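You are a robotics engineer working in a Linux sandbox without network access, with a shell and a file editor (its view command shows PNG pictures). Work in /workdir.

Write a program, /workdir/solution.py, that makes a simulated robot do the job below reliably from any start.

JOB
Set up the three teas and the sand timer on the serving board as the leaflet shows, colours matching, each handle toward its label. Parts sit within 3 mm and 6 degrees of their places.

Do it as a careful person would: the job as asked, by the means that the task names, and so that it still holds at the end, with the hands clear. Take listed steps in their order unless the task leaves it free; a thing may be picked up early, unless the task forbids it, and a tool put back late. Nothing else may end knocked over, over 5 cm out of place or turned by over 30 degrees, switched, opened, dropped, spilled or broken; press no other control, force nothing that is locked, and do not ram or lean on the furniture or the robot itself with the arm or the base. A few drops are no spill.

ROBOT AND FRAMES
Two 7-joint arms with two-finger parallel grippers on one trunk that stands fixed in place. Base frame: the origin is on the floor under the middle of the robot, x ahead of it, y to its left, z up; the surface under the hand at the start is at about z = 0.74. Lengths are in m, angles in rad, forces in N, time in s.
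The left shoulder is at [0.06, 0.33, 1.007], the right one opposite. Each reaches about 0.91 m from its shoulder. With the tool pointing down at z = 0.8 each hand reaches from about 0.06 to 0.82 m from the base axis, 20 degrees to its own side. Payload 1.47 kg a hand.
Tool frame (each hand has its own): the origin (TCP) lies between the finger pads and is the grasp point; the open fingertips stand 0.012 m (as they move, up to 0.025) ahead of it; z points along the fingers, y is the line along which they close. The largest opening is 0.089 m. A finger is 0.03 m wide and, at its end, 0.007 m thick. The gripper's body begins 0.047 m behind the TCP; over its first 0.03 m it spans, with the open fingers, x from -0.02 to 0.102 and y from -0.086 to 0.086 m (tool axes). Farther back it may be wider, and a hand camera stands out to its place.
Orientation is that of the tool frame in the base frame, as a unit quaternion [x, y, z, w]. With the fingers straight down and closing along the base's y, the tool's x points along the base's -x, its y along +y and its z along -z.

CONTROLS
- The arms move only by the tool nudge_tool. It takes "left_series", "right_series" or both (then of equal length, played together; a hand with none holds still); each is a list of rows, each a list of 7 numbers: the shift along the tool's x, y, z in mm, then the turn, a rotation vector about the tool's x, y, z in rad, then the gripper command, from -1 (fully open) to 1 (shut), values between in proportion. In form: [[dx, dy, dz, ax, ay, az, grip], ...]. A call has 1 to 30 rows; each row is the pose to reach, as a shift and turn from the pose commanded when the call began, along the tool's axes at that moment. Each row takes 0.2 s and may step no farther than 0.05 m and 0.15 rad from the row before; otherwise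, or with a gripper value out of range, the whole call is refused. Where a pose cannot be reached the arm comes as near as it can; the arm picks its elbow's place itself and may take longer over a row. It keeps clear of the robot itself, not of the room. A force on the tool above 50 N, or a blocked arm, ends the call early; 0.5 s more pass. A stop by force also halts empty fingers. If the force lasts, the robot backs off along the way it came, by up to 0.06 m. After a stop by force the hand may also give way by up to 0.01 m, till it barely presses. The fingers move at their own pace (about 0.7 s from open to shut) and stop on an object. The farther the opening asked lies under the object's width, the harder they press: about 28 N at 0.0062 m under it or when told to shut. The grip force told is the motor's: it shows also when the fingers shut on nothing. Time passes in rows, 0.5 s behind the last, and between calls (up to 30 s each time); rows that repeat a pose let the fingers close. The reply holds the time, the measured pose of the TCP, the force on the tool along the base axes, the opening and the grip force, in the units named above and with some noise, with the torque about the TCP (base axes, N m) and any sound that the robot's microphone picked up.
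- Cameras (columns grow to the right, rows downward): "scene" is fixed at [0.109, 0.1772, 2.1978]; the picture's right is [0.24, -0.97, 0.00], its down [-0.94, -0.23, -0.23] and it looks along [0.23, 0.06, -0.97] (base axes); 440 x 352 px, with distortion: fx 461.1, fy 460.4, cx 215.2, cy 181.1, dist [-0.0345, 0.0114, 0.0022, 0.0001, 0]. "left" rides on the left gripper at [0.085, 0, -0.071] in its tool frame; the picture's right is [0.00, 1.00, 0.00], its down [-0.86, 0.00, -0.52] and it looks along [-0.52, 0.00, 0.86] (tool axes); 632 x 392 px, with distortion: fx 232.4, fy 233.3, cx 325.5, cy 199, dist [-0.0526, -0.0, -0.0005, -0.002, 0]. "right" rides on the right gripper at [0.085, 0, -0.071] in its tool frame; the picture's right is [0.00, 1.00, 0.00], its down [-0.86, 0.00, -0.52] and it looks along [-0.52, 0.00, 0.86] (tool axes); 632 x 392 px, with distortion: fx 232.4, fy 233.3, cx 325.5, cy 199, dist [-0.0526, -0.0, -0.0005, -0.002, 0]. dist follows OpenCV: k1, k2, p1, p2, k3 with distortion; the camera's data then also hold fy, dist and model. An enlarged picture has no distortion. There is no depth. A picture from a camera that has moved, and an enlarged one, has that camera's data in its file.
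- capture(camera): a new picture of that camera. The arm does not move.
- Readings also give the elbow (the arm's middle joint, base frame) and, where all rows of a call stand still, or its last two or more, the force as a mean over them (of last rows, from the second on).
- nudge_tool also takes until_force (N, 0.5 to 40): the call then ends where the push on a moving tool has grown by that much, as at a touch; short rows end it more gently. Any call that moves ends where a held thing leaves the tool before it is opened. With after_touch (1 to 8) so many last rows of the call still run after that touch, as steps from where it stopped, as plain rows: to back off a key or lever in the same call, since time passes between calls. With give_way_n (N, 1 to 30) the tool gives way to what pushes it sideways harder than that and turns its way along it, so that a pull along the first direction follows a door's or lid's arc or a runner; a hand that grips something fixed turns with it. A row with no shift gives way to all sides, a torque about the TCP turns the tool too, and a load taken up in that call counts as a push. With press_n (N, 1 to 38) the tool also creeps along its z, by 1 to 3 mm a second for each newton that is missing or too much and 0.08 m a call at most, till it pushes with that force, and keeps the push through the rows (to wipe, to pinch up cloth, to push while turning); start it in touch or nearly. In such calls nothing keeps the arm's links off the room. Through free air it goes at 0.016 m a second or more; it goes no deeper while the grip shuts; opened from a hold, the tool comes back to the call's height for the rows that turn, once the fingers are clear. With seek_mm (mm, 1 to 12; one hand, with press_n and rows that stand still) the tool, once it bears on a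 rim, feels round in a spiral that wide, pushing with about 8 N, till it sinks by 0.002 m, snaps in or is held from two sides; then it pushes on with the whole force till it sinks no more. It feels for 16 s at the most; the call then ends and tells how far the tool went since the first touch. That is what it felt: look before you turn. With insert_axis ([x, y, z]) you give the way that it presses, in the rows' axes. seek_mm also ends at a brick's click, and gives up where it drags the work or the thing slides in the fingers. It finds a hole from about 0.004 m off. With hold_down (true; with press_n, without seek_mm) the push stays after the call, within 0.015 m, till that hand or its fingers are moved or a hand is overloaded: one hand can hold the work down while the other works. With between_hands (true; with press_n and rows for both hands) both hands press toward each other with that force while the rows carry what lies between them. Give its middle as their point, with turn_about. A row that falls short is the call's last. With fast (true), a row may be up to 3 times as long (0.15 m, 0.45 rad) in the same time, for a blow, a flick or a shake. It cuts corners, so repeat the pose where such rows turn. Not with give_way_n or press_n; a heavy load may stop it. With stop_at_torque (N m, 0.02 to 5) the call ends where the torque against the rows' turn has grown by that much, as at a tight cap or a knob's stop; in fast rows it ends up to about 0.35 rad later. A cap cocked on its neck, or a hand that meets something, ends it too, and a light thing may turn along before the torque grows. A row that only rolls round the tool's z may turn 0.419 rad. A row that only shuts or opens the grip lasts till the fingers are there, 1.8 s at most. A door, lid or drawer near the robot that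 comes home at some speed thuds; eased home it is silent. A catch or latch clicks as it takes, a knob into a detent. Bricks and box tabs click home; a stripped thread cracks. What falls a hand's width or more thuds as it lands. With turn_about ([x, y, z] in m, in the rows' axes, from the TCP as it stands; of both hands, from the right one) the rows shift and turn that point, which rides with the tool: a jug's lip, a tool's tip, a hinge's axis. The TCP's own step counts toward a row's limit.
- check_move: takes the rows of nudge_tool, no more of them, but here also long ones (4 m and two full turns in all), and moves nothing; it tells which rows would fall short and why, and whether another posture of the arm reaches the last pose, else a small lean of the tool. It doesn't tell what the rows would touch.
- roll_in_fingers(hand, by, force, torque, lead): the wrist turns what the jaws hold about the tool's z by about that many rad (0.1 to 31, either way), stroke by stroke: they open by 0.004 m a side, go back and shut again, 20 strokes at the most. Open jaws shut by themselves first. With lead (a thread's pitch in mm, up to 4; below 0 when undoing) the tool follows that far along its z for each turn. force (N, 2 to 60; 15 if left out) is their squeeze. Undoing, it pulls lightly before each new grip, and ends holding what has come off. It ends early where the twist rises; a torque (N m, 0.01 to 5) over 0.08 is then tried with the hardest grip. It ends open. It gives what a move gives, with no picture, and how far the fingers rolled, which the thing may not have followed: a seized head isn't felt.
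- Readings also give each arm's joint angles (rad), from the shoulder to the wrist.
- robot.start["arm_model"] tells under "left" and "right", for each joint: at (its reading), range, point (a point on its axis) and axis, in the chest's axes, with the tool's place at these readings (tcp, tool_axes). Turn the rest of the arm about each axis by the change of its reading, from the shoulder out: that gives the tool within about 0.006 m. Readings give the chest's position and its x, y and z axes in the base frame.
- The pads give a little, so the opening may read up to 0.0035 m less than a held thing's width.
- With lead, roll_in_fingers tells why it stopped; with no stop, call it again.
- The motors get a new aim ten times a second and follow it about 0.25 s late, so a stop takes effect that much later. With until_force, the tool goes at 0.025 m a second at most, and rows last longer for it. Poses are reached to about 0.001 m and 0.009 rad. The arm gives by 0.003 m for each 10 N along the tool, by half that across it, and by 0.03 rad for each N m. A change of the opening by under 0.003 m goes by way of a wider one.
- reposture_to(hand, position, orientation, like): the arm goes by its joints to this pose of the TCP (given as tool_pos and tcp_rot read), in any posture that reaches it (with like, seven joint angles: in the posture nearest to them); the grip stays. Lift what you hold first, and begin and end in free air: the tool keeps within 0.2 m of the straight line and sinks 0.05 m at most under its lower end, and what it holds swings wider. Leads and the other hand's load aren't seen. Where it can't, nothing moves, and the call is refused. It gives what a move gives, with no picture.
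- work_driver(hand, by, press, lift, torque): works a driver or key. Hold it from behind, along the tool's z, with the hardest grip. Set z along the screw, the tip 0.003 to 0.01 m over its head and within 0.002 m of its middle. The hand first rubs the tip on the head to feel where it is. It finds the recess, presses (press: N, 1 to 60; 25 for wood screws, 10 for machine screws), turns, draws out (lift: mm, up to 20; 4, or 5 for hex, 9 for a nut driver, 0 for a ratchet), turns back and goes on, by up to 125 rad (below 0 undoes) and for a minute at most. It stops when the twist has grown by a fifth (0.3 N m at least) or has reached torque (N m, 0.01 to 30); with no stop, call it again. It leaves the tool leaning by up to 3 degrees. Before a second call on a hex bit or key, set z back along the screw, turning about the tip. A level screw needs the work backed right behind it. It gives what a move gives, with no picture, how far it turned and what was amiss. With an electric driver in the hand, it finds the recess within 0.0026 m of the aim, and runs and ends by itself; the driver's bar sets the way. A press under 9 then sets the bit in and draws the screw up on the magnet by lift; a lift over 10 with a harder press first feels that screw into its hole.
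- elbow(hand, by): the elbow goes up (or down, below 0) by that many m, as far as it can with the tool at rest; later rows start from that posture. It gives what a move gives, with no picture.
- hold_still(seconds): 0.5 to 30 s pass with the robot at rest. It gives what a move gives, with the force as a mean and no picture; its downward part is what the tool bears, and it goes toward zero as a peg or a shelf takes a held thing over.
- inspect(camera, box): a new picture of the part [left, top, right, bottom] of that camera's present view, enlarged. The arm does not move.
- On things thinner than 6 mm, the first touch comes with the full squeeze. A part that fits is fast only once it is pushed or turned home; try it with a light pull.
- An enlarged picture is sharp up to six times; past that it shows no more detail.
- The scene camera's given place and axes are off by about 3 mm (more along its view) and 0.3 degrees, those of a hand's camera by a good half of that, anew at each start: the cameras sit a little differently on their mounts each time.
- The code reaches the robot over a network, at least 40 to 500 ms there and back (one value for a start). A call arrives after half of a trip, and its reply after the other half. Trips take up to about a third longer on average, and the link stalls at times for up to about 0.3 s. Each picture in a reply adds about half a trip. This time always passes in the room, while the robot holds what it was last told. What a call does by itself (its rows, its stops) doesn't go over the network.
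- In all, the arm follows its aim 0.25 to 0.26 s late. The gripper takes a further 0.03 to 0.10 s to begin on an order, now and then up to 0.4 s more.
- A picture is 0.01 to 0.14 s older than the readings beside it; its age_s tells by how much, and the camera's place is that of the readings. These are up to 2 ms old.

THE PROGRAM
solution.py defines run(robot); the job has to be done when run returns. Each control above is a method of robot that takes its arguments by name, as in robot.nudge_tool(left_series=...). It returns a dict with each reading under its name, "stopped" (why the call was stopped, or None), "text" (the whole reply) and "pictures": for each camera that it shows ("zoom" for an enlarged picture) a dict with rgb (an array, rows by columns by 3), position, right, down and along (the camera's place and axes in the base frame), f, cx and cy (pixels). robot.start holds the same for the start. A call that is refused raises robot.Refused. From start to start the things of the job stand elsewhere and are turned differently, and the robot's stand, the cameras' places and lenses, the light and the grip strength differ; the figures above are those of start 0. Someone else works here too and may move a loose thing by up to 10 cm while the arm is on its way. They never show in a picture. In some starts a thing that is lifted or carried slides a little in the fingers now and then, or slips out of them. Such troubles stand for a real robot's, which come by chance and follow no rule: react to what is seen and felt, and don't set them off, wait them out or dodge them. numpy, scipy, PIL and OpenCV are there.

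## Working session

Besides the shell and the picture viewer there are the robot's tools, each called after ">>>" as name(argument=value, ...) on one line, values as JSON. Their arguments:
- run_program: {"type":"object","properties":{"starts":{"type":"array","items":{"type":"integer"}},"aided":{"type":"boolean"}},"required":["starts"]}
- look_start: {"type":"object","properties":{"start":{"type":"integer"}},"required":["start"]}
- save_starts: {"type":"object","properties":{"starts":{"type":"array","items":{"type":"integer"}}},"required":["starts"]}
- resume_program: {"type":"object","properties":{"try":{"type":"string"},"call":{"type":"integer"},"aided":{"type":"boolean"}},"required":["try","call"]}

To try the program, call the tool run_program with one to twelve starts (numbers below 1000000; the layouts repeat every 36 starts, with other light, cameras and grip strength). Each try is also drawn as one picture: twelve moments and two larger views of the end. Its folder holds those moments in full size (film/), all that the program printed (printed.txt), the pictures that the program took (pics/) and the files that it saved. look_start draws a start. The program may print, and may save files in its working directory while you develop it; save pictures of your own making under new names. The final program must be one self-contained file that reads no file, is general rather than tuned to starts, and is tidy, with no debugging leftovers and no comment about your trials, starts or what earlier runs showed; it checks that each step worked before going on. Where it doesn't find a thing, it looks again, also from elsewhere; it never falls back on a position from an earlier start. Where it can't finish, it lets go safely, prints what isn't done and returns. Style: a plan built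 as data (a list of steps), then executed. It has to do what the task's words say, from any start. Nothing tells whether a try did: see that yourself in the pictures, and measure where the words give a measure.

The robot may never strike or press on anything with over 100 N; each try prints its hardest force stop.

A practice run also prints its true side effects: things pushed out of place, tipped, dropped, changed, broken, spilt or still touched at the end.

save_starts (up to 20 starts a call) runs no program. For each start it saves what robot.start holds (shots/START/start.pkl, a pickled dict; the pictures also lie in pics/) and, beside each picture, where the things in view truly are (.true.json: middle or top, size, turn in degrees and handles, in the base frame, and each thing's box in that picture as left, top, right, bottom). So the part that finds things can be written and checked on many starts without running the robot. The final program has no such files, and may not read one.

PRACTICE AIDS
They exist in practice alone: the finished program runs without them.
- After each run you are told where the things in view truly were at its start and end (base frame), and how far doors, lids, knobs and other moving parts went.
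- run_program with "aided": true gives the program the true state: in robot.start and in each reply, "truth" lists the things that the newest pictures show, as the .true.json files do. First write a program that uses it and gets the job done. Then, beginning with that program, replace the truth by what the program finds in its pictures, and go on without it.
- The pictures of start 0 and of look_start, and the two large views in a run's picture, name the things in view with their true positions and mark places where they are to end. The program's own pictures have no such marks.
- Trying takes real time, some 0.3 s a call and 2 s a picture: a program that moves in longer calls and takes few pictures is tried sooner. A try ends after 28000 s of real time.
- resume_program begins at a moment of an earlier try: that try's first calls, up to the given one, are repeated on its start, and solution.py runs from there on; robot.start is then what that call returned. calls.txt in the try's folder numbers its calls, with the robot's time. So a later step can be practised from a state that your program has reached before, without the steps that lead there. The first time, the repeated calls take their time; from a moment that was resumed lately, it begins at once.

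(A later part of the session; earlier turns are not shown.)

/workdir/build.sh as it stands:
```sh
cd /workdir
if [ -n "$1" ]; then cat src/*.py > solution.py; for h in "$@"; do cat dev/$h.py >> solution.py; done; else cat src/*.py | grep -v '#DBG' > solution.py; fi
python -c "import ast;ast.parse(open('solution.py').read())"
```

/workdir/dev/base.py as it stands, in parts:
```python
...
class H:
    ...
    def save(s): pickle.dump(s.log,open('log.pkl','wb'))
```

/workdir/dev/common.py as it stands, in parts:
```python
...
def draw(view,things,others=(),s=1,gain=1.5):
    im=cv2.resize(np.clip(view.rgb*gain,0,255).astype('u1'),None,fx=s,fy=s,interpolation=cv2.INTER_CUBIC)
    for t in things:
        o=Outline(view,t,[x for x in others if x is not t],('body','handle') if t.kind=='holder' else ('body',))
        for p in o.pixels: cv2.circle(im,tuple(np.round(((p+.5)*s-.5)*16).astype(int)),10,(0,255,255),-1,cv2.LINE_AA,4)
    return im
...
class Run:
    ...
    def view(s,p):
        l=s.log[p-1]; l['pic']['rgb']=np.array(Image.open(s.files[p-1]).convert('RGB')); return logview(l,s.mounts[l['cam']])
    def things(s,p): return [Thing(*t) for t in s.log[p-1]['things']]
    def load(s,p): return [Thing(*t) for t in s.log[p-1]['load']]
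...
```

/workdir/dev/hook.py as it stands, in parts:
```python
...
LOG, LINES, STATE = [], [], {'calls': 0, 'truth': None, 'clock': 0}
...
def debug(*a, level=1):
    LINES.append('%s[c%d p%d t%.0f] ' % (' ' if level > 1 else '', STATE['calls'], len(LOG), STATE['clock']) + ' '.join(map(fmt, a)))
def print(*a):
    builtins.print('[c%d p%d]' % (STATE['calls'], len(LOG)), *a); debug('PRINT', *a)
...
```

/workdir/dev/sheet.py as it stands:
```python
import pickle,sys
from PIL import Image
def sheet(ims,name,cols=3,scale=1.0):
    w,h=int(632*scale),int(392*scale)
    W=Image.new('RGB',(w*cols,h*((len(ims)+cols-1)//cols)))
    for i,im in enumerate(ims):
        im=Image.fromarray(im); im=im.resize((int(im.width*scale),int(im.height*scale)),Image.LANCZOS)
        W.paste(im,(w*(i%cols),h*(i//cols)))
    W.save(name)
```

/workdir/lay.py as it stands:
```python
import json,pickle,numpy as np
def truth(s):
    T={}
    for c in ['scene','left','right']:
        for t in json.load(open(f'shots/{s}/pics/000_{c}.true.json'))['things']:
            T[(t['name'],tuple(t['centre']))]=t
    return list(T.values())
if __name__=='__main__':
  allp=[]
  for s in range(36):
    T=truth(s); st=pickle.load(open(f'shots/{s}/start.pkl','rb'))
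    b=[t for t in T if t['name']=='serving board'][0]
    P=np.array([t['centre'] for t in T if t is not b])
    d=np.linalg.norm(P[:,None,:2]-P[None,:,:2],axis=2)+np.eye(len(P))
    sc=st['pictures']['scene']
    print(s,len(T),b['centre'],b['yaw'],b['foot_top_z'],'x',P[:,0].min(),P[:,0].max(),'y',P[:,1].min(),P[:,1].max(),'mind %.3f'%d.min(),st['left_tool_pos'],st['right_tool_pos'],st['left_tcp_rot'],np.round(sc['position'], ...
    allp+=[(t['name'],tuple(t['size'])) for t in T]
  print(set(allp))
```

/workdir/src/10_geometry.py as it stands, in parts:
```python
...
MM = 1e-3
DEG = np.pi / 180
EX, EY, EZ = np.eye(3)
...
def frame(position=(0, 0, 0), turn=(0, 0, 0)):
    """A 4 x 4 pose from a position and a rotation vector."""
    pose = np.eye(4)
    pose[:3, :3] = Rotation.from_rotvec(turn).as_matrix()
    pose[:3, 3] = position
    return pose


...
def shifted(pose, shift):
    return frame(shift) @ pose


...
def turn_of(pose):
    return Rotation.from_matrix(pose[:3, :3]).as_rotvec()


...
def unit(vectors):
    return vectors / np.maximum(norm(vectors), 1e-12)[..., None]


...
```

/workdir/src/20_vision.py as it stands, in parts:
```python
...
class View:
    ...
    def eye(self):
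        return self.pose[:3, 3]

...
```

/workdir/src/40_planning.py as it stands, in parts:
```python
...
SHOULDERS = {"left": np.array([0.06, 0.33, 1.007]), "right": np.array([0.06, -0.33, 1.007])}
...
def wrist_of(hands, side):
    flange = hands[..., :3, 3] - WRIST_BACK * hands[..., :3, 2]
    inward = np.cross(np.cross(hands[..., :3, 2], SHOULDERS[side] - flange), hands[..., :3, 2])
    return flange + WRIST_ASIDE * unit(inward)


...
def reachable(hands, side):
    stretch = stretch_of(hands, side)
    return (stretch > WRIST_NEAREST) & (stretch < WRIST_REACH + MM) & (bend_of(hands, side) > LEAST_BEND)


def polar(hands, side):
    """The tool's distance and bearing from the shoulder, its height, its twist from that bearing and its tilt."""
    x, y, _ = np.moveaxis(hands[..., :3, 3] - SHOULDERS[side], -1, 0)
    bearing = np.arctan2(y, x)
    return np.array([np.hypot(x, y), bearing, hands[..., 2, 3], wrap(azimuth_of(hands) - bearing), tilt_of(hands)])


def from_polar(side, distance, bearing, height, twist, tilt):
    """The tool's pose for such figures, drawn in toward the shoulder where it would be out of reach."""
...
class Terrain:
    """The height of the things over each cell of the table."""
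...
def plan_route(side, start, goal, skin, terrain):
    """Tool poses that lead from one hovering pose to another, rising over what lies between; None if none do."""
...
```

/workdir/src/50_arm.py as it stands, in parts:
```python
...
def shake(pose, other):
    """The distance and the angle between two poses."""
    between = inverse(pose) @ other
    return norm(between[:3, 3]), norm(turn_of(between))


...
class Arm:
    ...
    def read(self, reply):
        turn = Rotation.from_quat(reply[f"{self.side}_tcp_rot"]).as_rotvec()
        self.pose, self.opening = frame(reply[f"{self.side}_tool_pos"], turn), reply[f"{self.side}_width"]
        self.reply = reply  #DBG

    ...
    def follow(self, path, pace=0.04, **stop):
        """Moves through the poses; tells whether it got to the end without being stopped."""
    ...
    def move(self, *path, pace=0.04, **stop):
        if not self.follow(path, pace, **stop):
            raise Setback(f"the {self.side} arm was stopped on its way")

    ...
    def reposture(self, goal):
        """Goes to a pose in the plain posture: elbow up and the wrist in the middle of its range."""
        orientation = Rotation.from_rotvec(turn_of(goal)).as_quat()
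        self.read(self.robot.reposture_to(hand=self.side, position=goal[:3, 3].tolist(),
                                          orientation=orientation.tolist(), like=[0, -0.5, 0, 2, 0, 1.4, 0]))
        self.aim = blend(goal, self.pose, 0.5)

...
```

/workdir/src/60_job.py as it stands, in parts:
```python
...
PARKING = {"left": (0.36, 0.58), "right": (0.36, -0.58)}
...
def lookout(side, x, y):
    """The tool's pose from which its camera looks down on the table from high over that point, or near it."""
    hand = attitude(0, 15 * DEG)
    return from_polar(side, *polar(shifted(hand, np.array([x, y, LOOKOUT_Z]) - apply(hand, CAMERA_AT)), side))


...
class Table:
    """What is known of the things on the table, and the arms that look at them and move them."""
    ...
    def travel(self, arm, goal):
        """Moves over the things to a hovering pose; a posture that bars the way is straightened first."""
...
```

```bash
cd /workdir; for s in 4 13 33; do echo == $s; grep -v '^ ' runs/012_start$s/debug.txt | grep -v truth | tail -n 12 | cut -c1-420; done; for s in 1 6 9 17 34; do echo == $s; grep -E 'STOP|SHORT|PRINT|SOUND|TEXT|relay|seek| on ring' runs/012_start$s/debug.txt | grep -v 'cost 0.[0-3] '| cut -c1-200; done
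```

```text
== 4
left_finger_force: 27.7
left_joint angles: [3.067, -1.314, -1.597, 1.089, -1.461, 1.438, 0.501]
left_elbow: [0
[c201 p44 t373] PRINT ise Setback(f"the {self.side} arm was stopped on its way")
<run_path>.Setback: the left arm was stopped on its way

During handling of the above exception, another exception occurred:

Traceback (most recent call last):
<run_path>.Setback: the left arm was stopped on its way

[c201 p44 t373] cpu 71.519197054
== 13
[c30 p8 t49] found 15
[c45 p12 t112] SHORT left hand would fall short: row 13, 14 (row 13: joint 7 at its end (1 is at the shoulder); short by 0.008 m and 0.628 rad; another posture of the arm reaches the last pose)
[c45 p12 t112] STRAIGHTEN False
[c48 p12 t116] SHORT left hand would fall short: row 13, 14 (row 13: joint 7 at its end (1 is at the shoulder); short by 0.007 m and 0.611 rad; another posture of the arm reaches the last pose)
[c48 p12 t116] PRINT  run
<run_path>.Setback: the left arm finds no way

[c48 p12 t116] cpu 40.772907088000004
== 33
[c30 p8 t39] found 15
[c58 p16 t122] mount [-0.2  -1.57 -0.9 ] [-0.21  0.11  0.01]
[c58 p16 t122] mount [ 0.34  1.67 -1.51] [-0.08  0.07  0.02]
[c58 p16 t122] relay holder on ring 1 right cost 2.4 tilt 30 [ 0.84  -0.078  0.74 ] [ 0.449 -0.004  0.74 ]
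[c69 p18 t170]    gripped 0.0593 pose err [ 0.406 -0.728  0.304]
[c71 p19 t173]    in hand w 0.0593 steady [ 0.715 -0.062 -0.   ] 0.61 slid [ 0.64 -0.03  0.58] pitch -0.3 0.64
[c71 p19 t173]       handle -15.0 0.00
[c71 p19 t173] PRINT holder on ring 1: the right arm can't reach the place of the holder
[c72 p19 t174] PRINT in run
<run_path>.Setback: the right arm can't reach the place of the holder

[c72 p19 t174] cpu 68.370882375
== 1
== 6
[c81 p22 t189] holder on ring 2 left cost 0.4 tilt 0 [0.622 0.468 0.74 ]
[c107 p28 t239] holder on ring 3 left cost 0.4 tilt 15 [0.786 0.346 0.74 ]
[c275 p64 t515] SHORT left hand would fall short: row 6, 7, 8, 9, 10, 11, 12, 13, 14 (row 6: joint 1 at its end (1 is at the shoulder); short by 0.006 m and 0.0 rad; another posture of the arm reaches
[c276 p64 t517] STOP None 0.12688943754117982 0.0078307635369791 [3.058, -1.04, -1.618, 0.887, -1.115, 1.868, -0.056] clock: 517.1
== 9
[c117 p26 t241] holder on ring 2 left cost 0.9 tilt -20 [ 0.703 -0.054  0.74 ]
[c143 p32 t289] relay holder on ring 3 left cost 4.0 tilt 50 [0.823 0.607 0.74 ] [0.374 0.413 0.74 ]
== 17
[c130 p31 t242] relay holder on ring 3 right cost 2.7 tilt 30 [ 0.821 -0.193  0.74 ] [0.419 0.19  0.74 ]
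[c186 p42 t360] glass on ring 1 left cost 1.1 tilt 35 [0.888 0.412 0.74 ]
[c201 p47 t383] PRINT glass on ring 1: the holder is not where it was
[c269 p61 t493] glass on ring 3 right cost 0.4 tilt 25 [ 0.67 -0.17  0.74]
[c453 p104 t760] timer on ring 4 right cost 0.4 tilt 20 [ 0.706 -0.263  0.74 ]
== 34
[c110 p28 t228] holder on ring 3 left cost 0.6 tilt 15 [0.761 0.44  0.74 ]
[c146 p37 t290]    seek glass [ 0.495 -0.185  0.74 ] [array([ 0.45, -0.26,  0.74])]
[c146 p37 t290] PRINT glass on ring 1: the glass was moved
[c203 p49 t386] SHORT left hand would fall short: row 8, 9, 10, 11, 12, 13, 14 (row 8: joint 1 at its end (1 is at the shoulder); short by 0.025 m and 0.017 rad; another posture of the arm reaches the
[c204 p49 t389] STOP None 0.07029168978735123 0.006868968291316177 [3.06, -0.922, -1.669, 0.857, -1.0, 1.911, -0.079] clock: 389.1
[c397 p91 t685] relay timer on ring 4 right cost 1.5 tilt 0 [ 0.496 -0.409  0.74 ] [ 0.344 -0.004  0.74 ]
```

```bash
cd /workdir && for s in 9 17; do echo == $s; grep -v '^ ' runs/012_start$s/debug.txt | awk '/glass on ring/{exit} {print}' | grep -vE 'SHORT|STRAIGHT|entry|mount' | cut -c1-170; done
```

```text
== 9
[c30 p8 t44] found 15
[c58 p16 t133] holder on ring 1 left cost 0.1 tilt 0 [0.432 0.205 0.74 ]
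[c65 p18 t161]       truth pre-grasp est-true [-0.12 -0.36  0.  ] tilt 0 yaw -0.1
[c67 p18 t167]    gripped 0.0593 pose err [ 0.018 -0.256  0.72 ]
[c69 p19 t169]    in hand w 0.0593 steady [-1.88 -0.33 -0.  ] 0.45 slid [-2.49 -0.42 -0.73] pitch -0.9 0.51
[c69 p19 t169]       handle -15.0 0.00
[c69 p19 t169]       truth in hand est-true [-0.08  1.43 -0.2 ] tilt 0 yaw -0.1
[c74 p21 t179]    in hand w 0.0593 steady [-0.26 -0.43  0.  ] 0.55 slid [ 0.   -0.26  1.58] pitch -1.7 0.58
[c74 p21 t179]       handle -15.0 0.00
[c74 p21 t179]       truth in hand est-true [-0.976 -0.939  0.203] tilt 0 yaw -0.1
[c81 p21 t190]    touch [-0.01 -1.02  4.71] stop [-0.9, 0.4, -0.5] [0.01, 0.04, -0.02]
[c83 p22 t191]    in hand w 0.0593 steady [0.21 0.35 0.  ] 0.53 slid [ 8.44  1.   -6.99] pitch 9.6 0.56
[c83 p22 t191]       handle -15.0 0.00
[c83 p22 t191]       truth in hand est-true [-1.7  -0.11 -0.01] tilt 0 yaw -0.1
[c88 p22 t200]    touch [0.13 0.33 4.2 ] stop [-0.9, -0.4, -0.3] [0.04, 0.01, 0.01]
[c90 p23 t201]    in hand w 0.0593 steady [-0.09 -0.08 -0.  ] 0.56 slid [-0.35 -0.06  0.67] pitch -1.6 0.59
[c90 p23 t201]       handle -15.0 0.00
[c90 p23 t201]       truth in hand est-true [-1.7  -0.57 -0.51] tilt 0 yaw -0.0
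[c96 p23 t211]    touch [-1.06  0.7   4.3 ] stop [-1.0, -0.3, 0.0] [-0.01, 0.0, 0.0]
[c98 p24 t212]    in hand w 0.0593 steady [0.22 0.17 0.  ] 0.55 slid [0.46 0.23 1.18] pitch -0.6 0.57
[c98 p24 t212]       handle -15.0 0.00
[c98 p24 t212]       truth in hand est-true [-0.911  0.034 -0.108] tilt 0 yaw -0.0
[c104 p24 t222]    touch [-0.17 -0.02  3.61] stop [-0.1, -0.3, 0.7] [0.02, -0.04, -0.02]
[c106 p25 t223]    in hand w 0.0593 steady [ 0.855 -0.402 -0.001] 0.58 slid [ 5.56 -0.47 -8.22] pitch 8.2 0.59
[c106 p25 t223]       handle -15.0 0.00
[c106 p25 t223]       truth in hand est-true [-0.42  0.04 -0.28] tilt 0 yaw -0.0
[c113 p25 t235]    touch [-0.26  0.18 -0.1 ] stop [-0.7, 0.3, -0.7] [-0.04, -0.01, -0.01]
[c116 p26 t239]    seated True [ 0.28 -0.44  0.  ] vs ring [ 0.28 -0.44  0.  ]
[c116 p26 t239]       truth seated est-true [-0.32 -0.55  0.  ] tilt 0 yaw -0.4
[c117 p26 t241] holder on ring 2 left cost 0.9 tilt -20 [ 0.703 -0.054  0.74 ]
[c123 p28 t252]       truth pre-grasp est-true [-0.15 -1.68  0.  ] tilt 0 yaw -0.0
[c125 p28 t258]    gripped 0.0593 pose err [0.61 0.35 0.24]
[c127 p29 t261]    in hand w 0.0593 steady [ 1.47  0.56 -0.  ] 0.56 slid [ 1.47  0.52 -0.26] pitch 0.5 0.56
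[c127 p29 t261]       handle -15.0 0.00
[c127 p29 t261]       truth in hand est-true [-0.32 -0.29  0.43] tilt 0 yaw 0.0
[c132 p31 t272]    in hand w 0.0593 steady [ 0.65 -1.07 -0.  ] 0.43 slid [-0.7  -1.04 -3.  ] pitch 2.5 0.51
[c132 p31 t272]       handle -15.0 0.00
[c132 p31 t272]       truth in hand est-true [-2.59  0.35 -3.63] tilt 0 yaw 0.5
[c139 p31 t283]    touch [0.18 0.47 2.2 ] stop [0.1, -0.5, -0.3] [-0.01, 0.03, 0.01]
[c142 p32 t287]    seated True [-1.19  1.38  0.  ] vs ring [-1.19  1.38  0.  ]
[c142 p32 t287]       truth seated est-true [-1.32  0.18  0.  ] tilt 0 yaw 2.3
[c143 p32 t289] relay holder on ring 3 left cost 4.0 tilt 50 [0.823 0.607 0.74 ] [0.374 0.413 0.74 ]
[c149 p34 t318]       truth pre-grasp est-true [ 0.51 -0.43  0.  ] tilt 0 yaw 1.0
[c151 p34 t324]    gripped 0.0591 pose err [ 0.1  -0.06  0.65]
[c153 p35 t327]    in hand w 0.0591 steady [ 0.69 -0.65 -0.  ] 0.54 slid [ 0.41 -0.68  0.38] pitch -0.2 0.56
[c153 p35 t327]       handle -0.3 0.33
[c153 p35 t327]       truth in hand est-true [ 0.378 -0.74   0.289] tilt 0 yaw 0.8
[c157 p37 t333]    in hand w 0.0591 steady [ 0.833  0.378 -0.   ] 0.59 slid [-1.55  0.37  0.97] pitch -2.2 0.70
[c157 p37 t333]       handle 0.4 0.37
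[c157 p37 t333]       truth in hand est-true [ 0.07 -0.61  0.62] tilt 0 yaw 1.6
[c164 p37 t349]    touch [0.61 0.85 1.87] stop [-0.5, 0.2, 0.2] [0.02, 0.0, 0.02]
[c167 p37 t355] holder on ring 3 left cost 0.3 tilt 0 [0.375 0.414 0.74 ]
[c173 p39 t365]       truth pre-grasp est-true [-1.07 -0.08  0.  ] tilt 0 yaw -5.3
[c175 p39 t371]    gripped 0.0589 pose err [-0.495 -0.331  0.72 ]
[c177 p40 t374]    in hand w 0.0589 steady [-1.86 -0.5  -0.  ] 0.52 slid [-0.409 -0.415 -0.996] pitch 1.5 0.54
[c177 p40 t374]       handle -15.0 0.00
[c177 p40 t374]       truth in hand est-true [-2.14 -1.22 -0.24] tilt 0 yaw -5.3
[c182 p42 t382]    in hand w 0.0589 steady [ 1.64 -0.29 -0.  ] 0.52 slid [ 1.44 -0.21 -2.82] pitch 2.5 0.54
[c182 p42 t382]       handle -15.0 0.00
[c182 p42 t382]       truth in hand est-true [-0.634  0.871 -0.104] tilt 1 yaw -5.5
[c189 p42 t393]    touch [-0.65 -0.58  2.68] stop [-0.4, -0.5, -2.0] [0.01, 0.04, 0.02]
[c192 p43 t397]    seated True [ 0.28  -0.809  0.   ] vs ring [ 0.28  -0.809  0.   ]
[c192 p43 t397]       truth seated est-true [0.18 0.66 0.  ] tilt 0 yaw -4.6
== 17
[c30 p8 t40] found 15
[c57 p16 t120] holder on ring 1 left cost 0.1 tilt 10 [0.752 0.472 0.74 ]
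[c63 p18 t143]       truth pre-grasp est-true [0.64 0.16 0.  ] tilt 0 yaw 1.1
[c65 p18 t148]    gripped 0.0592 pose err [ 0.07  0.63 -0.37]
[c67 p19 t151]    in hand w 0.0592 steady [-0.06 -0.24  0.  ] 0.61 slid [-0.3  -0.25 -0.1 ] pitch -0.2 0.62
[c67 p19 t151]       handle -15.0 0.00
[c67 p19 t151]       truth in hand est-true [0.58 0.5  0.2 ] tilt 0 yaw 1.1
[c72 p21 t157]    in hand w 0.0592 steady [0.46 0.37 0.  ] 0.57 slid [-0.63  0.34 -0.31] pitch -0.8 0.59
[c72 p21 t157]       handle -15.0 0.00
[c72 p21 t157]       truth in hand est-true [ 0.58 -0.09 -0.3 ] tilt 0 yaw 0.3
[c79 p21 t167]    touch [-0.03  0.07 -0.1 ] stop [-0.9, -0.2, 0.2] [-0.05, -0.03, 0.03]
[c82 p22 t171]    seated True [-0.39  0.44  0.  ] vs ring [-0.39  0.44  0.  ]
[c82 p22 t171]       truth seated est-true [ 1.12 -0.29  0.  ] tilt 0 yaw 0.5
[c83 p22 t172] holder on ring 2 left cost 0.3 tilt 0 [0.487 0.37  0.74 ]
[c89 p24 t182]       truth pre-grasp est-true [ 1.35 -0.14  0.  ] tilt 0 yaw 0.6
[c91 p24 t188]    gripped 0.0588 pose err [ 0.27  0.07 -0.58]
[c93 p25 t190]    in hand w 0.0588 steady [-0.225 -0.907  0.002] 0.54 slid [-0.395 -0.919  0.051] pitch -0.2 0.54
[c93 p25 t190]       handle -15.0 0.00
[c93 p25 t190]       truth in hand est-true [ 1.56 -0.05 -0.2 ] tilt 0 yaw 0.6
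[c99 p27 t201]    in hand w 0.0588 steady [-0.6   1.15 -0.  ] 0.53 slid [-0.62  1.28  0.76] pitch -0.5 0.53
[c99 p27 t201]       handle -15.0 0.00
[c99 p27 t201]       truth in hand est-true [-0.23  0.46  0.02] tilt 0 yaw 0.6
[c102 p27 t207]    touch [ 0.67 -0.05  4.3 ] stop [-1.0, 0.1, 0.3] [-0.01, -0.01, -0.02]
[c104 p28 t208]    in hand w 0.0588 steady [-0.3   0.16 -0.  ] 0.52 slid [-0.09  0.4  -4.16] pitch 2.6 0.55
[c104 p28 t208]       handle -15.0 0.00
[c104 p28 t208]       truth in hand est-true [-0.339  0.961 -0.181] tilt 0 yaw 0.5
[c109 p28 t215]    touch [-0.01 -0.01  3.79] stop [0.0, 0.5, 0.4] [-0.01, 0.0, 0.03]
[c111 p29 t217]    in hand w 0.0588 steady [ 0.27  0.09 -0.  ] 0.53 slid [ 0.31  0.15 -4.35] pitch 2.6 0.55
[c111 p29 t217]       handle -15.0 0.00
[c111 p29 t217]       truth in hand est-true [-0.61  0.26  0.26] tilt 0 yaw 0.5
[c117 p29 t225]    touch [0.14 0.44 4.8 ] stop [0.8, 0.3, -0.5] [0.0, 0.0, 0.01]
[c119 p30 t226]    in hand w 0.0588 steady [-0.24  0.12 -0.  ] 0.52 slid [-0.35  0.09 -4.45] pitch 2.6 0.55
[c119 p30 t226]       handle -15.0 0.00
[c119 p30 t226]       truth in hand est-true [-0.59  1.1  -0.16] tilt 0 yaw 0.6
[c126 p30 t236]    touch [-0.131  0.939  0.204] stop [0.0, -0.3, 0.4] [-0.04, 0.08, -0.01]
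[c129 p31 t240]    seated True [0.6  0.09 0.  ] vs ring [0.6  0.09 0.  ]
[c129 p31 t240]       truth seated est-true [ 1.45 -0.04  0.  ] tilt 0 yaw 0.4
[c130 p31 t242] relay holder on ring 3 right cost 2.7 tilt 30 [ 0.821 -0.193  0.74 ] [0.419 0.19  0.74 ]
[c138 p33 t278]       truth pre-grasp est-true [ 0.593 -0.764  0.   ] tilt 0 yaw 0.6
[c140 p33 t283]    gripped 0.0591 pose err [ 0.28  0.12 -0.3 ]
[c142 p34 t286]    in hand w 0.0591 steady [ 0.6  -1.05  0.  ] 0.66 slid [ 0.35 -1.03 -0.17] pitch -0.2 0.67
[c142 p34 t286]       handle -15.0 0.00
[c142 p34 t286]       truth in hand est-true [ 1.45 -0.45  0.35] tilt 0 yaw 0.6
[c146 p36 t292]    in hand w 0.0585 steady [-1.17  0.6  -0.  ] 0.53 slid [-0.165  0.636 -0.839] pitch 0.9 0.72
[c146 p36 t292]       handle -15.0 0.00
[c146 p36 t292]       truth in hand est-true [ 1.29 -1.33 -0.22] tilt 1 yaw 3.8
[c154 p36 t307]    touch [ 0.37  0.06 -0.47] stop [0.4, 0.1, 0.2] [0.01, -0.02, 0.03]
[c157 p36 t312] holder on ring 3 left cost 0.3 tilt 0 [0.419 0.19  0.74 ]
[c164 p37 t328]       holder moved [0.978 0.211] score 0.47
[c166 p38 t330]       truth pre-grasp est-true [-0.57  1.26  0.  ] tilt 0 yaw -6.1
[c168 p38 t335]    gripped 0.0585 pose err [-1.68 -1.    0.12]
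[c170 p39 t338]    in hand w 0.0585 steady [-0.33  0.04  0.  ] 0.61 slid [-0.3   0.06  0.27] pitch -0.1 0.61
[c170 p39 t338]       handle -15.0 0.00
[c170 p39 t338]       truth in hand est-true [-0.72  1.7  -0.6 ] tilt 0 yaw -6.0
[c175 p41 t344]    in hand w 0.0585 steady [0.18 0.42 0.  ] 0.54 slid [-1.28  0.29  1.08] pitch -1.6 0.55
[c175 p41 t344]       handle -15.0 0.00
[c175 p41 t344]       truth in hand est-true [0.52 1.95 0.15] tilt 0 yaw -6.2
[c182 p41 t354]    touch [ 0.57 -0.54 -0.2 ] stop [-0.1, -0.9, 0.9] [-0.01, -0.02, 0.02]
[c185 p42 t358]    seated True [ 0.66 -0.31  0.  ] vs ring [ 0.66 -0.31  0.  ]
[c185 p42 t358]       truth seated est-true [0.94 1.63 0.  ] tilt 0 yaw -5.7
```

```bash
cd /workdir && cat dev/t11.py; head -c 600 runs/012_start4/calls.txt; cat > dev/t13.py <<'E'
from common import *
R=Run(sys.argv[1]); side=sys.argv[2]; last=None
for p,l in enumerate(R.log,1):
    if l['cam']!=side: continue
    r=l['r']; H=frame(r[side+'_tool_pos'],Rotation.from_quat(r[side+'_tcp_rot']).as_rotvec()); q=np.array(r[side+'_joint angles'])
    if last is not None and np.abs(q-last).max()<.35: continue
    last=q; d,b,h,t,ti=polar(H,side); e=np.array(r[side+'_elbow'])-SHOULDERS[side]
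    w=unit(wrist_of(H,side)-SHOULDERS[side]); up=unit(EZ-w*w[2]); sw=np.arctan2(e@np.cross(up,w),e@up)
    print(p,'d%.2f b%4.0f h%.2f tw%5.0f ti%3.0f'%(d,b/DEG,h,t/DEG,ti/DEG),(q/DEG).round().astype(int),'swivel %.0f'%(sw/DEG))
E
cd dev; python t13.py 012_start4 left; python - <<'E'
import pickle
s=pickle.load(open('/workdir/shots/0/start.pkl','rb'))
for j in s['arm_model']['left']['joints'] if 'joints' in s['arm_model']['left'] else s['arm_model']['left']: print(j)
print(s['arm_model']['left'].keys() if hasattr(s['arm_model']['left'],'keys') else '')
E
```

```text
from common import *
R=Run(sys.argv[1])
for p in range(int(sys.argv[2]),int(sys.argv[3]),int(sys.argv[4])):
    l=R.log[p-1]; c=l['cam']; h=frame(l['r'][c+'_tool_pos'],Rotation.from_quat(l['r'][c+'_tcp_rot']).as_rotvec()); P=polar(h,c)
    print(p,c[0],np.round(np.array(l['r'][c+'_joint angles'])/DEG).astype(int),'rho %.2f tw %.0f tilt %.0f stretch %.3f bend %.0f'%(P[0],P[3]/DEG,P[4]/DEG,stretch_of(h,c),bend_of(h,c)/DEG))
1 2.4 s nudge_tool
2 3.8 s nudge_tool
3 7.0 s reposture_to
4 9.9 s reposture_to
5 10.1 s check_move
6 13.3 s nudge_tool
7 13.4 s inspect
8 13.7 s check_move
9 16.9 s nudge_tool
10 17.1 s inspect
11 17.3 s check_move
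12 20.4 s nudge_tool
13 20.4 s inspect
14 20.7 s check_move
15 23.7 s nudge_tool
16 23.8 s inspect
17 24.1 s check_move
18 25.8 s nudge_tool
19 25.9 s check_move
20 29.1 s nudge_tool
21 29.2 s inspect
22 29.5 s check_move
23 32.7 s nudge_tool
24 32.8 s inspect
25 33.1 s check_move
26 36.1 s nudge_tool
27 36.2 s inspect
28 36.5 s check_move
29 39.4 s nudge_tool
30 39.5 s inspect
31 1 d0.34 b  -5 h1.15 tw    5 ti 15 [  5 -37   1 124  -1  78   6] swivel -1
2 d0.64 b  -3 h1.15 tw    3 ti 15 [ 3 24 -1 59 -1 82  3] swivel -0
3 d0.65 b  23 h1.15 tw  -23 ti 15 [-23  31  -4  48   9  87 -25] swivel -4
4 d0.43 b  39 h1.15 tw  -39 ti 15 [-30 -17 -11 108   7  78 -42] swivel 5
17 d0.58 b -48 h0.87 tw -120 ti  0 [  28   30   24   97  -14   57 -111] swivel 13
18 d0.59 b -59 h0.87 tw   11 ti  0 [53 30  7 94 -4 57 13] swivel 3
19 d0.59 b -37 h0.87 tw  -11 ti  0 [ 35  29   3  94  -1  57 -10] swivel 2
20 d0.59 b -48 h0.87 tw  120 ti  0 [ 62  29 -16  96   9  56 114] swivel -9
21 d0.75 b  14 h0.88 tw   37 ti 25 [  4  52 -24  65   3  46  41] swivel -20
24 d0.56 b   1 h0.91 tw  148 ti 25 [ 28  47 -42  67  14  95 140] swivel -32
28 d0.49 b  24 h0.87 tw  -57 ti  5 [ 19  12 -47 123  18  47 -71] swivel -11
31 d0.56 b  -8 h0.91 tw   48 ti  5 [ 51  26 -48 103  19  56  36] swivel -22
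43 d0.73 b -31 h0.88 tw    1 ti 15 [175 -74 -99  64 -78  76  29] swivel 75
at
range
point
axis
slides
tcp
tool_axes
dict_keys(['at', 'range', 'point', 'axis', 'slides', 'tcp', 'tool_axes'])
```

```bash
cd /workdir && python - <<'E'
import pickle,numpy as np
s=pickle.load(open('/workdir/shots/0/start.pkl','rb'))
for side in ('left','right'):
    m=s['arm_model'][side]
    print(side,np.degrees(m['range']).round().tolist()); print(np.round(m['axis'],3).tolist()[:2], m['point'][:2])
E
cat > dev/elb.py <<'E'

def _run(robot):
    table = Table(robot)
    for arm in table.arms.values():
        arm.move(shifted(arm.aim, EZ * (1.15 - arm.aim[2, 3])))
    for side, arm in table.arms.items():
        arm.reposture(lookout(side, *PARKING[side]))
    arm = table.arms['left']; rng = np.random.default_rng(1)
    Q = lambda: (np.array(arm.reply['left_joint angles']) / DEG).round().astype(int)
    for k in range(16):
        while True:
            f = (rng.uniform(.27, .6), rng.uniform(-60, 50) * DEG, .98, rng.uniform(-150, 150) * DEG, rng.choice([0, 0, 15, 25]) * DEG)
            goal = from_polar('left', *f)
            route = plan_route('left', arm.aim, goal, arm.skin, Terrain([]))
            if reachable(goal, 'left') and route and goal[0, 3] < .62: break
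        ok = arm.follow(route); q0 = Q(); p0 = arm.pose; t0 = STATE['clock']
        r = robot.elbow(hand='left', by=0.3); arm.read(r)
        debug(ok, 'd%.2f b%.0f tw%.0f ti%.0f' % (f[0], f[1] / DEG, f[3] / DEG, f[4] / DEG), q0, '->', Q(), 'dev %.1fmm %.1fdeg' % (shake(p0, arm.pose)[0] / MM, shake(p0, arm.pose)[1] / DEG), 'dt %.1f' % (STATE['clock'] - t0), r['stopped'], [l for l in r['text'].split('\n') if not l.startswith(('left', 'right', 'clock', 'chest'))])
E
sh build.sh hook elb
```

```text
left [[-175.0, 175.0], [-116.0, 118.0], [-175.0, 175.0], [-3.0, 181.0], [-175.0, 175.0], [-95.0, 178.0], [-175.0, 175.0]]
[[0.0, 0.0, -1.0], [-0.804, 0.594, 0.0]] [[0.06, 0.33, 0.0], [0.06, 0.33, 0.0]]
right [[-175.0, 175.0], [-116.0, 118.0], [-175.0, 175.0], [-3.0, 181.0], [-175.0, 175.0], [-95.0, 178.0], [-175.0, 175.0]]
[[0.0, 0.0, 1.0], [-0.103, 0.995, 0.0]] [[0.06, -0.33, 0.0], [0.06, -0.33, 0.0]]
```

>>> run_program(starts=[4])

```text
start 4: the program ran to its end; ended at 149 s after 46 calls; force stops 0; side effects: none; picture: runs/013_start4/film.png
truly, at the start (base frame, m): serving board middle [0.604, 0.219, 0.75], turned -89.0 degrees; glass holder middle [0.797, 0.523, 0.772], turned 171.0 degrees; tea glass middle [0.64, 0.509, 0.789], turned -48.0 degrees; black strainer middle [0.451, -0.106, 0.769], turned 29.0 degrees; black strainer lid middle [0.405, 0.41, 0.753], turned 66.0 degrees; glass holder middle [0.501, 0.545, 0.772], turned -162.0 degrees; tea glass middle [0.683, -0.049, 0.789], turned -114.0 degrees; green strainer middle [0.599, 0.686, 0.769], turned -112.0 degrees; green strainer lid middle [0.739, 0.258, 0.753], turned 78.0 degrees; glass holder middle [0.584, -0.265, 0.772], turned -178.0 degrees; tea glass middle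 [0.434, -0.234, 0.789], turned 8.0 degrees; pink strainer middle [0.589, -0.065, 0.769], turned 113.0 degrees; pink strainer lid middle [0.463, 0.194, 0.753], turned -59.0 degrees; sand timer middle [0.428, 0.27, 0.778], turned -142.0 degrees
truly, at the end (base frame, m): serving board middle [0.604, 0.219, 0.75], turned -89.0 degrees; glass holder middle [0.797, 0.523, 0.772], turned 171.0 degrees; tea glass middle [0.64, 0.509, 0.789], turned -48.0 degrees; black strainer middle [0.451, -0.106, 0.769], turned 29.0 degrees; black strainer lid middle [0.405, 0.41, 0.753], turned 66.0 degrees; glass holder middle [0.501, 0.545, 0.772], turned -162.0 degrees; tea glass middle [0.683, -0.049, 0.789], turned -114.0 degrees; green strainer middle [0.599, 0.686, 0.769], turned -112.0 degrees; green strainer lid middle [0.739, 0.258, 0.753], turned 78.0 degrees; glass holder middle [0.584, -0.265, 0.772], turned -178.0 degrees; tea glass middle [0.434, -0.234, 0.789], turned 8.0 degrees; pink strainer middle [0.589, -0.065, 0.769], turned 113.0 degrees; pink strainer lid middle [0.463, 0.194, 0.753], turned -59.0 degrees; sand timer middle [0.428, 0.27, 0.778], turned -142.0 degrees
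```

```bash
cd /workdir && cut -c1-260 runs/013*/debug.txt
```

```text
[c6 p0 t15] True d0.44 b45 tw-107 ti25 [ 45 -39 -85 114 -14  75 -94] -> [  48   -9 -100  114   14   75 -118] dev 0.3mm 0.2deg dt 1.4 None []
[c9 p0 t24] True d0.37 b-13 tw98 ti25 [  99   96 -121  124   55  104   50] -> [ 154   20 -132  130  -10   70  108] dev 0.7mm 0.3deg dt 2.1 None []
[c12 p0 t36] True d0.41 b0 tw-142 ti25 [ 135   -5 -141  109   10   88 -150] -> [ 135   -5 -141  109   10   88 -149] dev 0.1mm 0.2deg dt 0.9 None []
[c15 p0 t48] True d0.45 b-24 tw87 ti25 [ 113   69 -107  118   43   79   55] -> [ 159    5 -125  120  -23   67  106] dev 0.6mm 0.3deg dt 2.0 None []
[c18 p0 t58] True d0.37 b-10 tw-110 ti0 [ 146   26 -141  134   17   68 -125] -> [ 155   24 -149  134   13   67 -122] dev 0.8mm 0.5deg dt 1.0 None []
[c21 p0 t67] True d0.34 b-31 tw75 ti0 [ 130   64 -124  135   48   93   30] -> [ 172   32 -147  139   18   69   58] dev 1.1mm 0.2deg dt 1.5 None []
[c23 p0 t74] True d0.36 b-7 tw144 ti15 [ 111   35 -113  124   21   83  124] -> [ 135   18 -129  125    4   78  140] dev 0.1mm 0.2deg dt 1.2 None []
[c26 p0 t84] True d0.51 b-0 tw-67 ti25 [ 140   -3 -148  116   27   58  -89] -> [ 140   -3 -148  116   27   58  -89] dev 0.2mm 0.0deg dt 0.9 None []
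[c28 p0 t91] True d0.32 b47 tw5 ti0 [ 103   33 -154  142   15   69   -9] -> [ 113   31 -162  142   10   68   -4] dev 0.2mm 0.1deg dt 1.1 None []
[c30 p0 t94] True d0.48 b25 tw34 ti0 [ 105   -2 -130  113   -1   66   35] -> [ 105   -1 -130  113   -1   66   35] dev 0.4mm 0.1deg dt 0.9 None []
[c32 p0 t102] True d0.57 b-56 tw9 ti25 [ 163  -15 -102  118  -32   37   32] -> [ 169  -10 -110  119  -24   35   26] dev 0.4mm 0.0deg dt 1.0 None []
[c35 p0 t112] True d0.29 b11 tw106 ti0 [ 128   45 -147  146   23   75   83] -> [ 158   37 -170  147    6   70  100] dev 0.8mm 0.2deg dt 1.3 None []
[c37 p0 t116] True d0.47 b-31 tw102 ti15 [ 148   -7 -108  112  -21   73  119] -> [ 148   -7 -108  112  -21   73  119] dev 0.4mm 0.1deg dt 0.9 None []
[c40 p0 t125] True d0.44 b23 tw-106 ti15 [ 123    3 -154  117   16   72 -119] -> [ 123    3 -154  117   16   72 -119] dev 0.2mm 0.2deg dt 0.9 None []
[c43 p0 t135] True d0.54 b15 tw86 ti25 [ 54  35 -75 100  10  67  81] -> [ 29  18 -40 100 -15  68  98] dev 1.0mm 0.2deg dt 1.4 None []
[c46 p0 t148] True d0.53 b-39 tw-126 ti0 [  41   12   -3  100    1   68 -126] -> [  42   12   -3  100    1   68 -126] dev 0.1mm 0.1deg dt 0.9 None []
[c46 p0 t148] cpu 1.3228359809999999
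```

```bash
cd /workdir && cat > dev/elb.py <<'E'

def _run(robot):
    table = Table(robot)
    for arm in table.arms.values():
        arm.move(shifted(arm.aim, EZ * (1.15 - arm.aim[2, 3])))
    for side, arm in table.arms.items():
        arm.reposture(lookout(side, *PARKING[side]))
    rng = np.random.default_rng(1); data = []
    for side, s in (('left', 1), ('right', -1)):
      arm = table.arms[side]
      Q = lambda: (np.array(arm.reply[side + '_joint angles']) / DEG).round().astype(int)
      for k in range(16 if s > 0 else 6):
        while True:
            f = (rng.uniform(.25, .65), s * rng.uniform(-60, 50) * DEG, .98, rng.uniform(-150, 150) * DEG, rng.choice([0, 0, 15, 25, 40, -15]) * DEG)
            goal = from_polar(side, *f)
            route = plan_route(side, arm.aim, goal, arm.skin, Terrain([]))
            if reachable(goal, side) and route and goal[0, 3] < .62: break
        n = int(abs(polar(goal, side)[3] - polar(arm.aim, side)[3]) / (60 * DEG)) + 1
        debug('d%.2f b%.0f tw%.0f ti%.0f' % (f[0], f[1] / DEG, f[3] / DEG, f[4] / DEG))
        for leg in np.array_split(route, n):
            ok = arm.follow(list(leg)); q0 = Q(); p0 = arm.pose; t0 = STATE['clock']
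            if abs(q0[2]) > 20:
                q = np.array(arm.reply[side + '_joint angles']); _, b, _, tw, _ = polar(arm.aim, side)
                like = [-s * b, q[1] * np.cos(q[2]), 0, q[3], 0, q[5], s * tw]
                r = robot.reposture_to(hand=side, position=arm.aim[:3, 3].tolist(), orientation=Rotation.from_rotvec(turn_of(arm.aim)).as_quat().tolist(), like=list(map(float, like))); arm.read(r)
                debug('   ', ok, q0, '->', Q(), 'dev %.1fmm %.1fdeg' % (shake(arm.aim, arm.pose)[0] / MM, shake(arm.aim, arm.pose)[1] / DEG), 'dt %.1f' % (STATE['clock'] - t0), r['stopped'] or '', *[l for l in r['text'].split('\n') if not l.startswith(('left', 'right', 'clock', 'chest'))])
                data.append((side, q, np.array(arm.reply[side + '_joint angles'])))
            else: debug('   ', ok, q0)
      table.travel(arm, lookout(side, *PARKING[side]))
    pickle.dump(data, open('q.pkl', 'wb'))
E
sh build.sh hook elb
```

```text
(no output)
```

>>> run_program(starts=[4], aided=true)

```text
start 4: the program ran to its end; ended at 241 s after 90 calls; force stops 0; side effects: none; picture: runs/014_start4/film.png
truly, at the start (base frame, m): serving board middle [0.604, 0.219, 0.75], turned -89.0 degrees; glass holder middle [0.797, 0.523, 0.772], turned 171.0 degrees; tea glass middle [0.64, 0.509, 0.789], turned -48.0 degrees; black strainer middle [0.451, -0.106, 0.769], turned 29.0 degrees; black strainer lid middle [0.405, 0.41, 0.753], turned 66.0 degrees; glass holder middle [0.501, 0.545, 0.772], turned -162.0 degrees; tea glass middle [0.683, -0.049, 0.789], turned -114.0 degrees; green strainer middle [0.599, 0.686, 0.769], turned -112.0 degrees; green strainer lid middle [0.739, 0.258, 0.753], turned 78.0 degrees; glass holder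 middle [0.584, -0.265, 0.772], turned -178.0 degrees; tea glass middle [0.434, -0.234, 0.789], turned 8.0 degrees; pink strainer middle [0.589, -0.065, 0.769], turned 113.0 degrees; pink strainer lid middle [0.463, 0.194, 0.753], turned -59.0 degrees; sand timer middle [0.428, 0.27, 0.778], turned -142.0 degrees
truly, at the end (base frame, m): serving board middle [0.604, 0.219, 0.75], turned -89.0 degrees; glass holder middle [0.797, 0.523, 0.772], turned 171.0 degrees; tea glass middle [0.64, 0.509, 0.789], turned -48.0 degrees; black strainer middle [0.451, -0.106, 0.769], turned 29.0 degrees; black strainer lid middle [0.405, 0.41, 0.753], turned 66.0 degrees; glass holder middle [0.501, 0.545, 0.772], turned -162.0 degrees; tea glass middle [0.683, -0.049, 0.789], turned -114.0 degrees; green strainer middle [0.599, 0.686, 0.769], turned -112.0 degrees; green strainer lid middle [0.739, 0.258, 0.753], turned 78.0 degrees; glass holder middle [0.584, -0.265, 0.772], turned -178.0 degrees; tea glass middle [0.434, -0.234, 0.789], turned 8.0 degrees; pink strainer middle [0.589, -0.065, 0.769], turned 113.0 degrees; pink strainer lid middle [0.463, 0.194, 0.753], turned -59.0 degrees; sand timer middle [0.428, 0.27, 0.778], turned -142.0 degrees
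```

```bash
cd /workdir && cut -c1-260 runs/014*/debug.txt | sed 's/^\[[^]]*\]//; s/  */ /g'
```

```text
 d0.45 b45 tw-107 ti40
 True [ 16 -44 -57 124 -11 71 -65] -> [-35 -19 -22 123 21 75 -93] dev 0.4mm 0.2deg dt 1.8 
 True [ -35 13 -29 104 37 92 -136] -> [ -57 12 -4 104 33 89 -132] dev 0.4mm 0.1deg dt 1.4 
 d0.37 b-13 tw98 ti-15
 True [-49 -10 2 130 35 60 -99]
 True [-52 -24 34 138 19 51 -19] -> [-17 -20 1 138 2 49 -6] dev 0.5mm 0.2deg dt 1.5 
 True [-17 -14 16 129 9 68 52]
 True [-16 -20 18 135 23 68 77]
 d0.41 b0 tw-142 ti-15
 True [-12 -10 16 124 14 76 41]
 True [ -7 -3 16 117 -4 81 -18]
 True [ -3 -13 12 129 -14 64 -84]
 True [ 0 -19 4 138 -11 51 -131]
 d0.47 b-24 tw87 ti40
 True [ -3 -10 8 125 -3 64 -96]
 True [ -4 -14 12 132 12 51 -37]
 True [-27 -24 51 139 -6 37 53] -> [ 4 -16 22 138 -27 40 69] dev 0.6mm 0.2deg dt 1.5 
 True [ 4 6 39 115 -43 79 122] -> [ 41 4 1 115 -40 76 120] dev 0.5mm 0.2deg dt 1.7 
 d0.37 b-10 tw-110 ti15
 True [ 37 -15 -4 138 -45 48 91]
 True [ 56 -35 -41 150 -30 34 8] -> [ 21 -28 -6 151 7 30 -19] dev 0.5mm 0.2deg dt 1.6 
 True [ 37 -22 -32 136 10 59 -83] -> [ 16 -19 -13 136 18 61 -90] dev 0.7mm 0.2deg dt 1.2 
 True [ 20 -15 -16 129 10 72 -119]
 d0.33 b-31 tw75 ti15
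 True [ 16 -23 -10 139 12 63 -87]
 True [ 7 -36 10 150 14 52 -30]
 True [ -6 -44 35 149 17 57 28] -> [ 26 -36 7 150 -8 55 48] dev 0.5mm 0.4deg dt 1.5 
 True [ 18 -32 20 144 -5 63 81]
 d0.36 b-7 tw144 ti40
 True [ 0 -16 31 130 -16 78 125] -> [ 18 -13 15 129 -20 80 129] dev 0.4mm 0.2deg dt 1.1 
 True [ 9 9 9 106 -17 102 158]
 d0.54 b-0 tw-67 ti-15
 True [ 10 -4 10 121 -25 80 127]
 True [ 12 -11 -4 129 -12 53 49]
 True [ 11 10 -9 102 -1 72 -27]
 True [ 11 19 -6 90 -12 78 -59]
 d0.31 b47 tw5 ti0
 True [ -2 -3 -19 117 -5 73 -27]
 True [-20 -34 -23 143 -13 69 17] -> [-48 -32 1 144 1 68 4] dev 0.6mm 0.3deg dt 1.3 
 d0.50 b25 tw34 ti0
 True [-38 6 13 108 -1 66 35]
 d0.62 b-56 tw9 ti-15
 True [ 38 51 40 45 -25 105 19] -> [ 54 45 1 48 2 102 8] dev 0.6mm 0.4deg dt 1.6 
 d0.27 b11 tw106 ti15
 True [ 37 -7 -14 122 -2 65 58]
 True [ 13 -35 -10 145 -19 78 127]
 d0.49 b-31 tw102 ti25
 True [ 32 10 11 105 -25 78 121]
 d0.45 b23 tw-106 ti25
 True [ 25 -4 6 123 -28 56 87]
 True [ 28 -17 -24 140 -11 30 6] -> [ 5 -16 -1 140 1 30 -3] dev 0.1mm 0.1deg dt 1.3 
 True [ 12 -8 -34 126 24 56 -88] -> [ 6 -7 -28 126 25 57 -89] dev 0.6mm 0.1deg dt 0.9 
 True [ -1 5 -35 110 25 79 -127] -> [ -23 5 -11 110 23 79 -125] dev 0.6mm 0.3deg dt 1.4 
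 d0.58 b15 tw86 ti-15
 True [-20 -2 -8 119 19 60 -86]
 True [-16 5 -4 110 1 60 -11]
 True [-13 20 -8 88 8 78 45]
 True [-13 23 -10 86 19 76 74]
 d0.57 b-39 tw-126 ti0
 True [-7 29 -1 74 9 86 41]
 True [ 3 27 13 78 -8 83 -15]
 True [ 6 22 30 89 -14 73 -76] -> [ 30 20 -1 89 -3 72 -84] dev 0.5mm 0.2deg dt 1.5 
 True [ 31 19 10 91 -4 70 -123]
 d0.59 b-35 tw113 ti0
 True [ 24 -8 -64 105 0 77 -79] -> [-39 -3 -5 105 7 78 -85] dev 0.2mm 0.4deg dt 2.1 
 True [ -34 23 0 84 0 72 -113]
 d0.36 b59 tw44 ti15
 True [ -9 0 18 116 8 63 -85]
 True [ 13 -37 34 144 36 65 -75] -> [ 61 -30 -7 146 10 54 -53] dev 0.6mm 0.4deg dt 1.7 
 d0.54 b-32 tw-65 ti15
 True [ 21 -15 -6 135 -6 46 16]
 True [ -6 9 -23 106 -12 60 75] -> [-17 9 -10 106 -14 61 77] dev 0.3mm 0.1deg dt 1.1 
 d0.51 b-29 tw139 ti0
 True [-20 4 -9 114 -7 52 33]
 True [-24 5 -8 111 6 59 -42]
 True [ -26 8 -4 105 3 68 -104]
 True [ -27 6 -2 107 0 67 -139]
 d0.31 b7 tw118 ti40
 True [ -18 -10 4 128 26 94 -145]
 d0.49 b57 tw52 ti15
 True [ -9 -12 25 129 34 73 -116] -> [ 40 -13 -21 130 25 68 -108] dev 0.8mm 0.1deg dt 1.8 
 True [ 51 -3 1 121 16 55 -66]
 cpu 2.107047046
```

```bash
cd /workdir/dev && cat > t14.py <<'E'
from common import *
M=pickle.load(open('/workdir/shots/4/start.pkl','rb'))['arm_model']
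def fk(side,q):
    m=M[side]; T=np.eye(4)
    for a,p,at,x in zip(m['axis'],m['point'],m['at'],q): T=T@frame(p,np.array(a)*(x-at))@frame(-np.array(p))
    H=np.eye(4); H[:3,:3]=np.array(m['tool_axes']).T; H[:3,3]=m['tcp']; return T@H
if __name__=='__main__':
  for side,a,b in pickle.load(open(glob.glob('/workdir/runs/014*/q.pkl')[0],'rb')):
    A,B,C=fk(side,a),fk(side,(a+b)/2),fk(side,b)
    print('dq3 %.0f'%((b-a)[2]/DEG),((B[:3,3]-(A[:3,3]+C[:3,3])/2)/MM).round(1),'%.1f'%(shake(A,B)[1]/DEG),end=' | ')
E
python t14.py
```

```text
dq3 36 [-12.3  -5.5  27.5] 3.5 | dq3 25 [-0.3 -0.2 -2.1] 0.5 | dq3 -32 [-0.6 -0.7  7.5] 0.7 | dq3 -29 [-1.6 -1.9  8.1] 1.0 | dq3 -38 [-0.2  0.1 -2.2] 0.2 | dq3 35 [-1.8  0.2 11.5] 0.8 | dq3 19 [-0.2  0.5  2.3] 0.4 | dq3 -28 [-2.9 -0.1  8.1] 0.9 | dq3 -16 [-0.1 -0.2  1.1] 0.1 | dq3 23 [-0.8 -0.6  4.4] 0.6 | dq3 -39 [ -5.5   0.4 -10.7] 1.9 | dq3 23 [-0.1  0.1  2.7] 0.2 | dq3 6 [-0.   0.   0.2] 0.1 | dq3 24 [-0.1 -0.  -0.9] 0.4 | dq3 -30 [-1.2  0.  -6.1] 0.9 | dq3 59 [-1.3  1.3 10.8] 1.4 | dq3 -40 [-1.  -4.1 14.3] 1.3 | dq3 12 [-0.1  0.  -0.5] 0.1 | dq3 -46 [ 0.  -0.7  6.7] 1.1 | 
```

```bash
cd /workdir/dev && cat > show.py <<'E'
from common import *
def show(items,path='/workdir/v/a.png',cols=2,gain=1.2):
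    ims=[]
    for R,p,mark in items:
        v=R.view(p); T=R.things(p); L=R.load(p)
        im=draw(v,(L+[t for t in T if t and t.kind in mark]) if mark is not None else [],[t for t in T+L if t],gain=gain)
        ims.append(cv2.resize(im,(632,392)))
    while len(ims)%cols: ims.append(ims[0]*0)
    Image.fromarray(np.vstack([np.hstack(ims[i:i+cols]) for i in range(0,len(ims),cols)])).save(path)
if __name__=='__main__':
    R=Run(sys.argv[1]); show([(R,int(a.rstrip('m')),('holder','glass','strainer','lid','timer','board') if a.endswith('m') else None) for a in sys.argv[2:]])
E
python show.py 012_start9 18 19 21 22m 26 31
```

```text
(no output)
```

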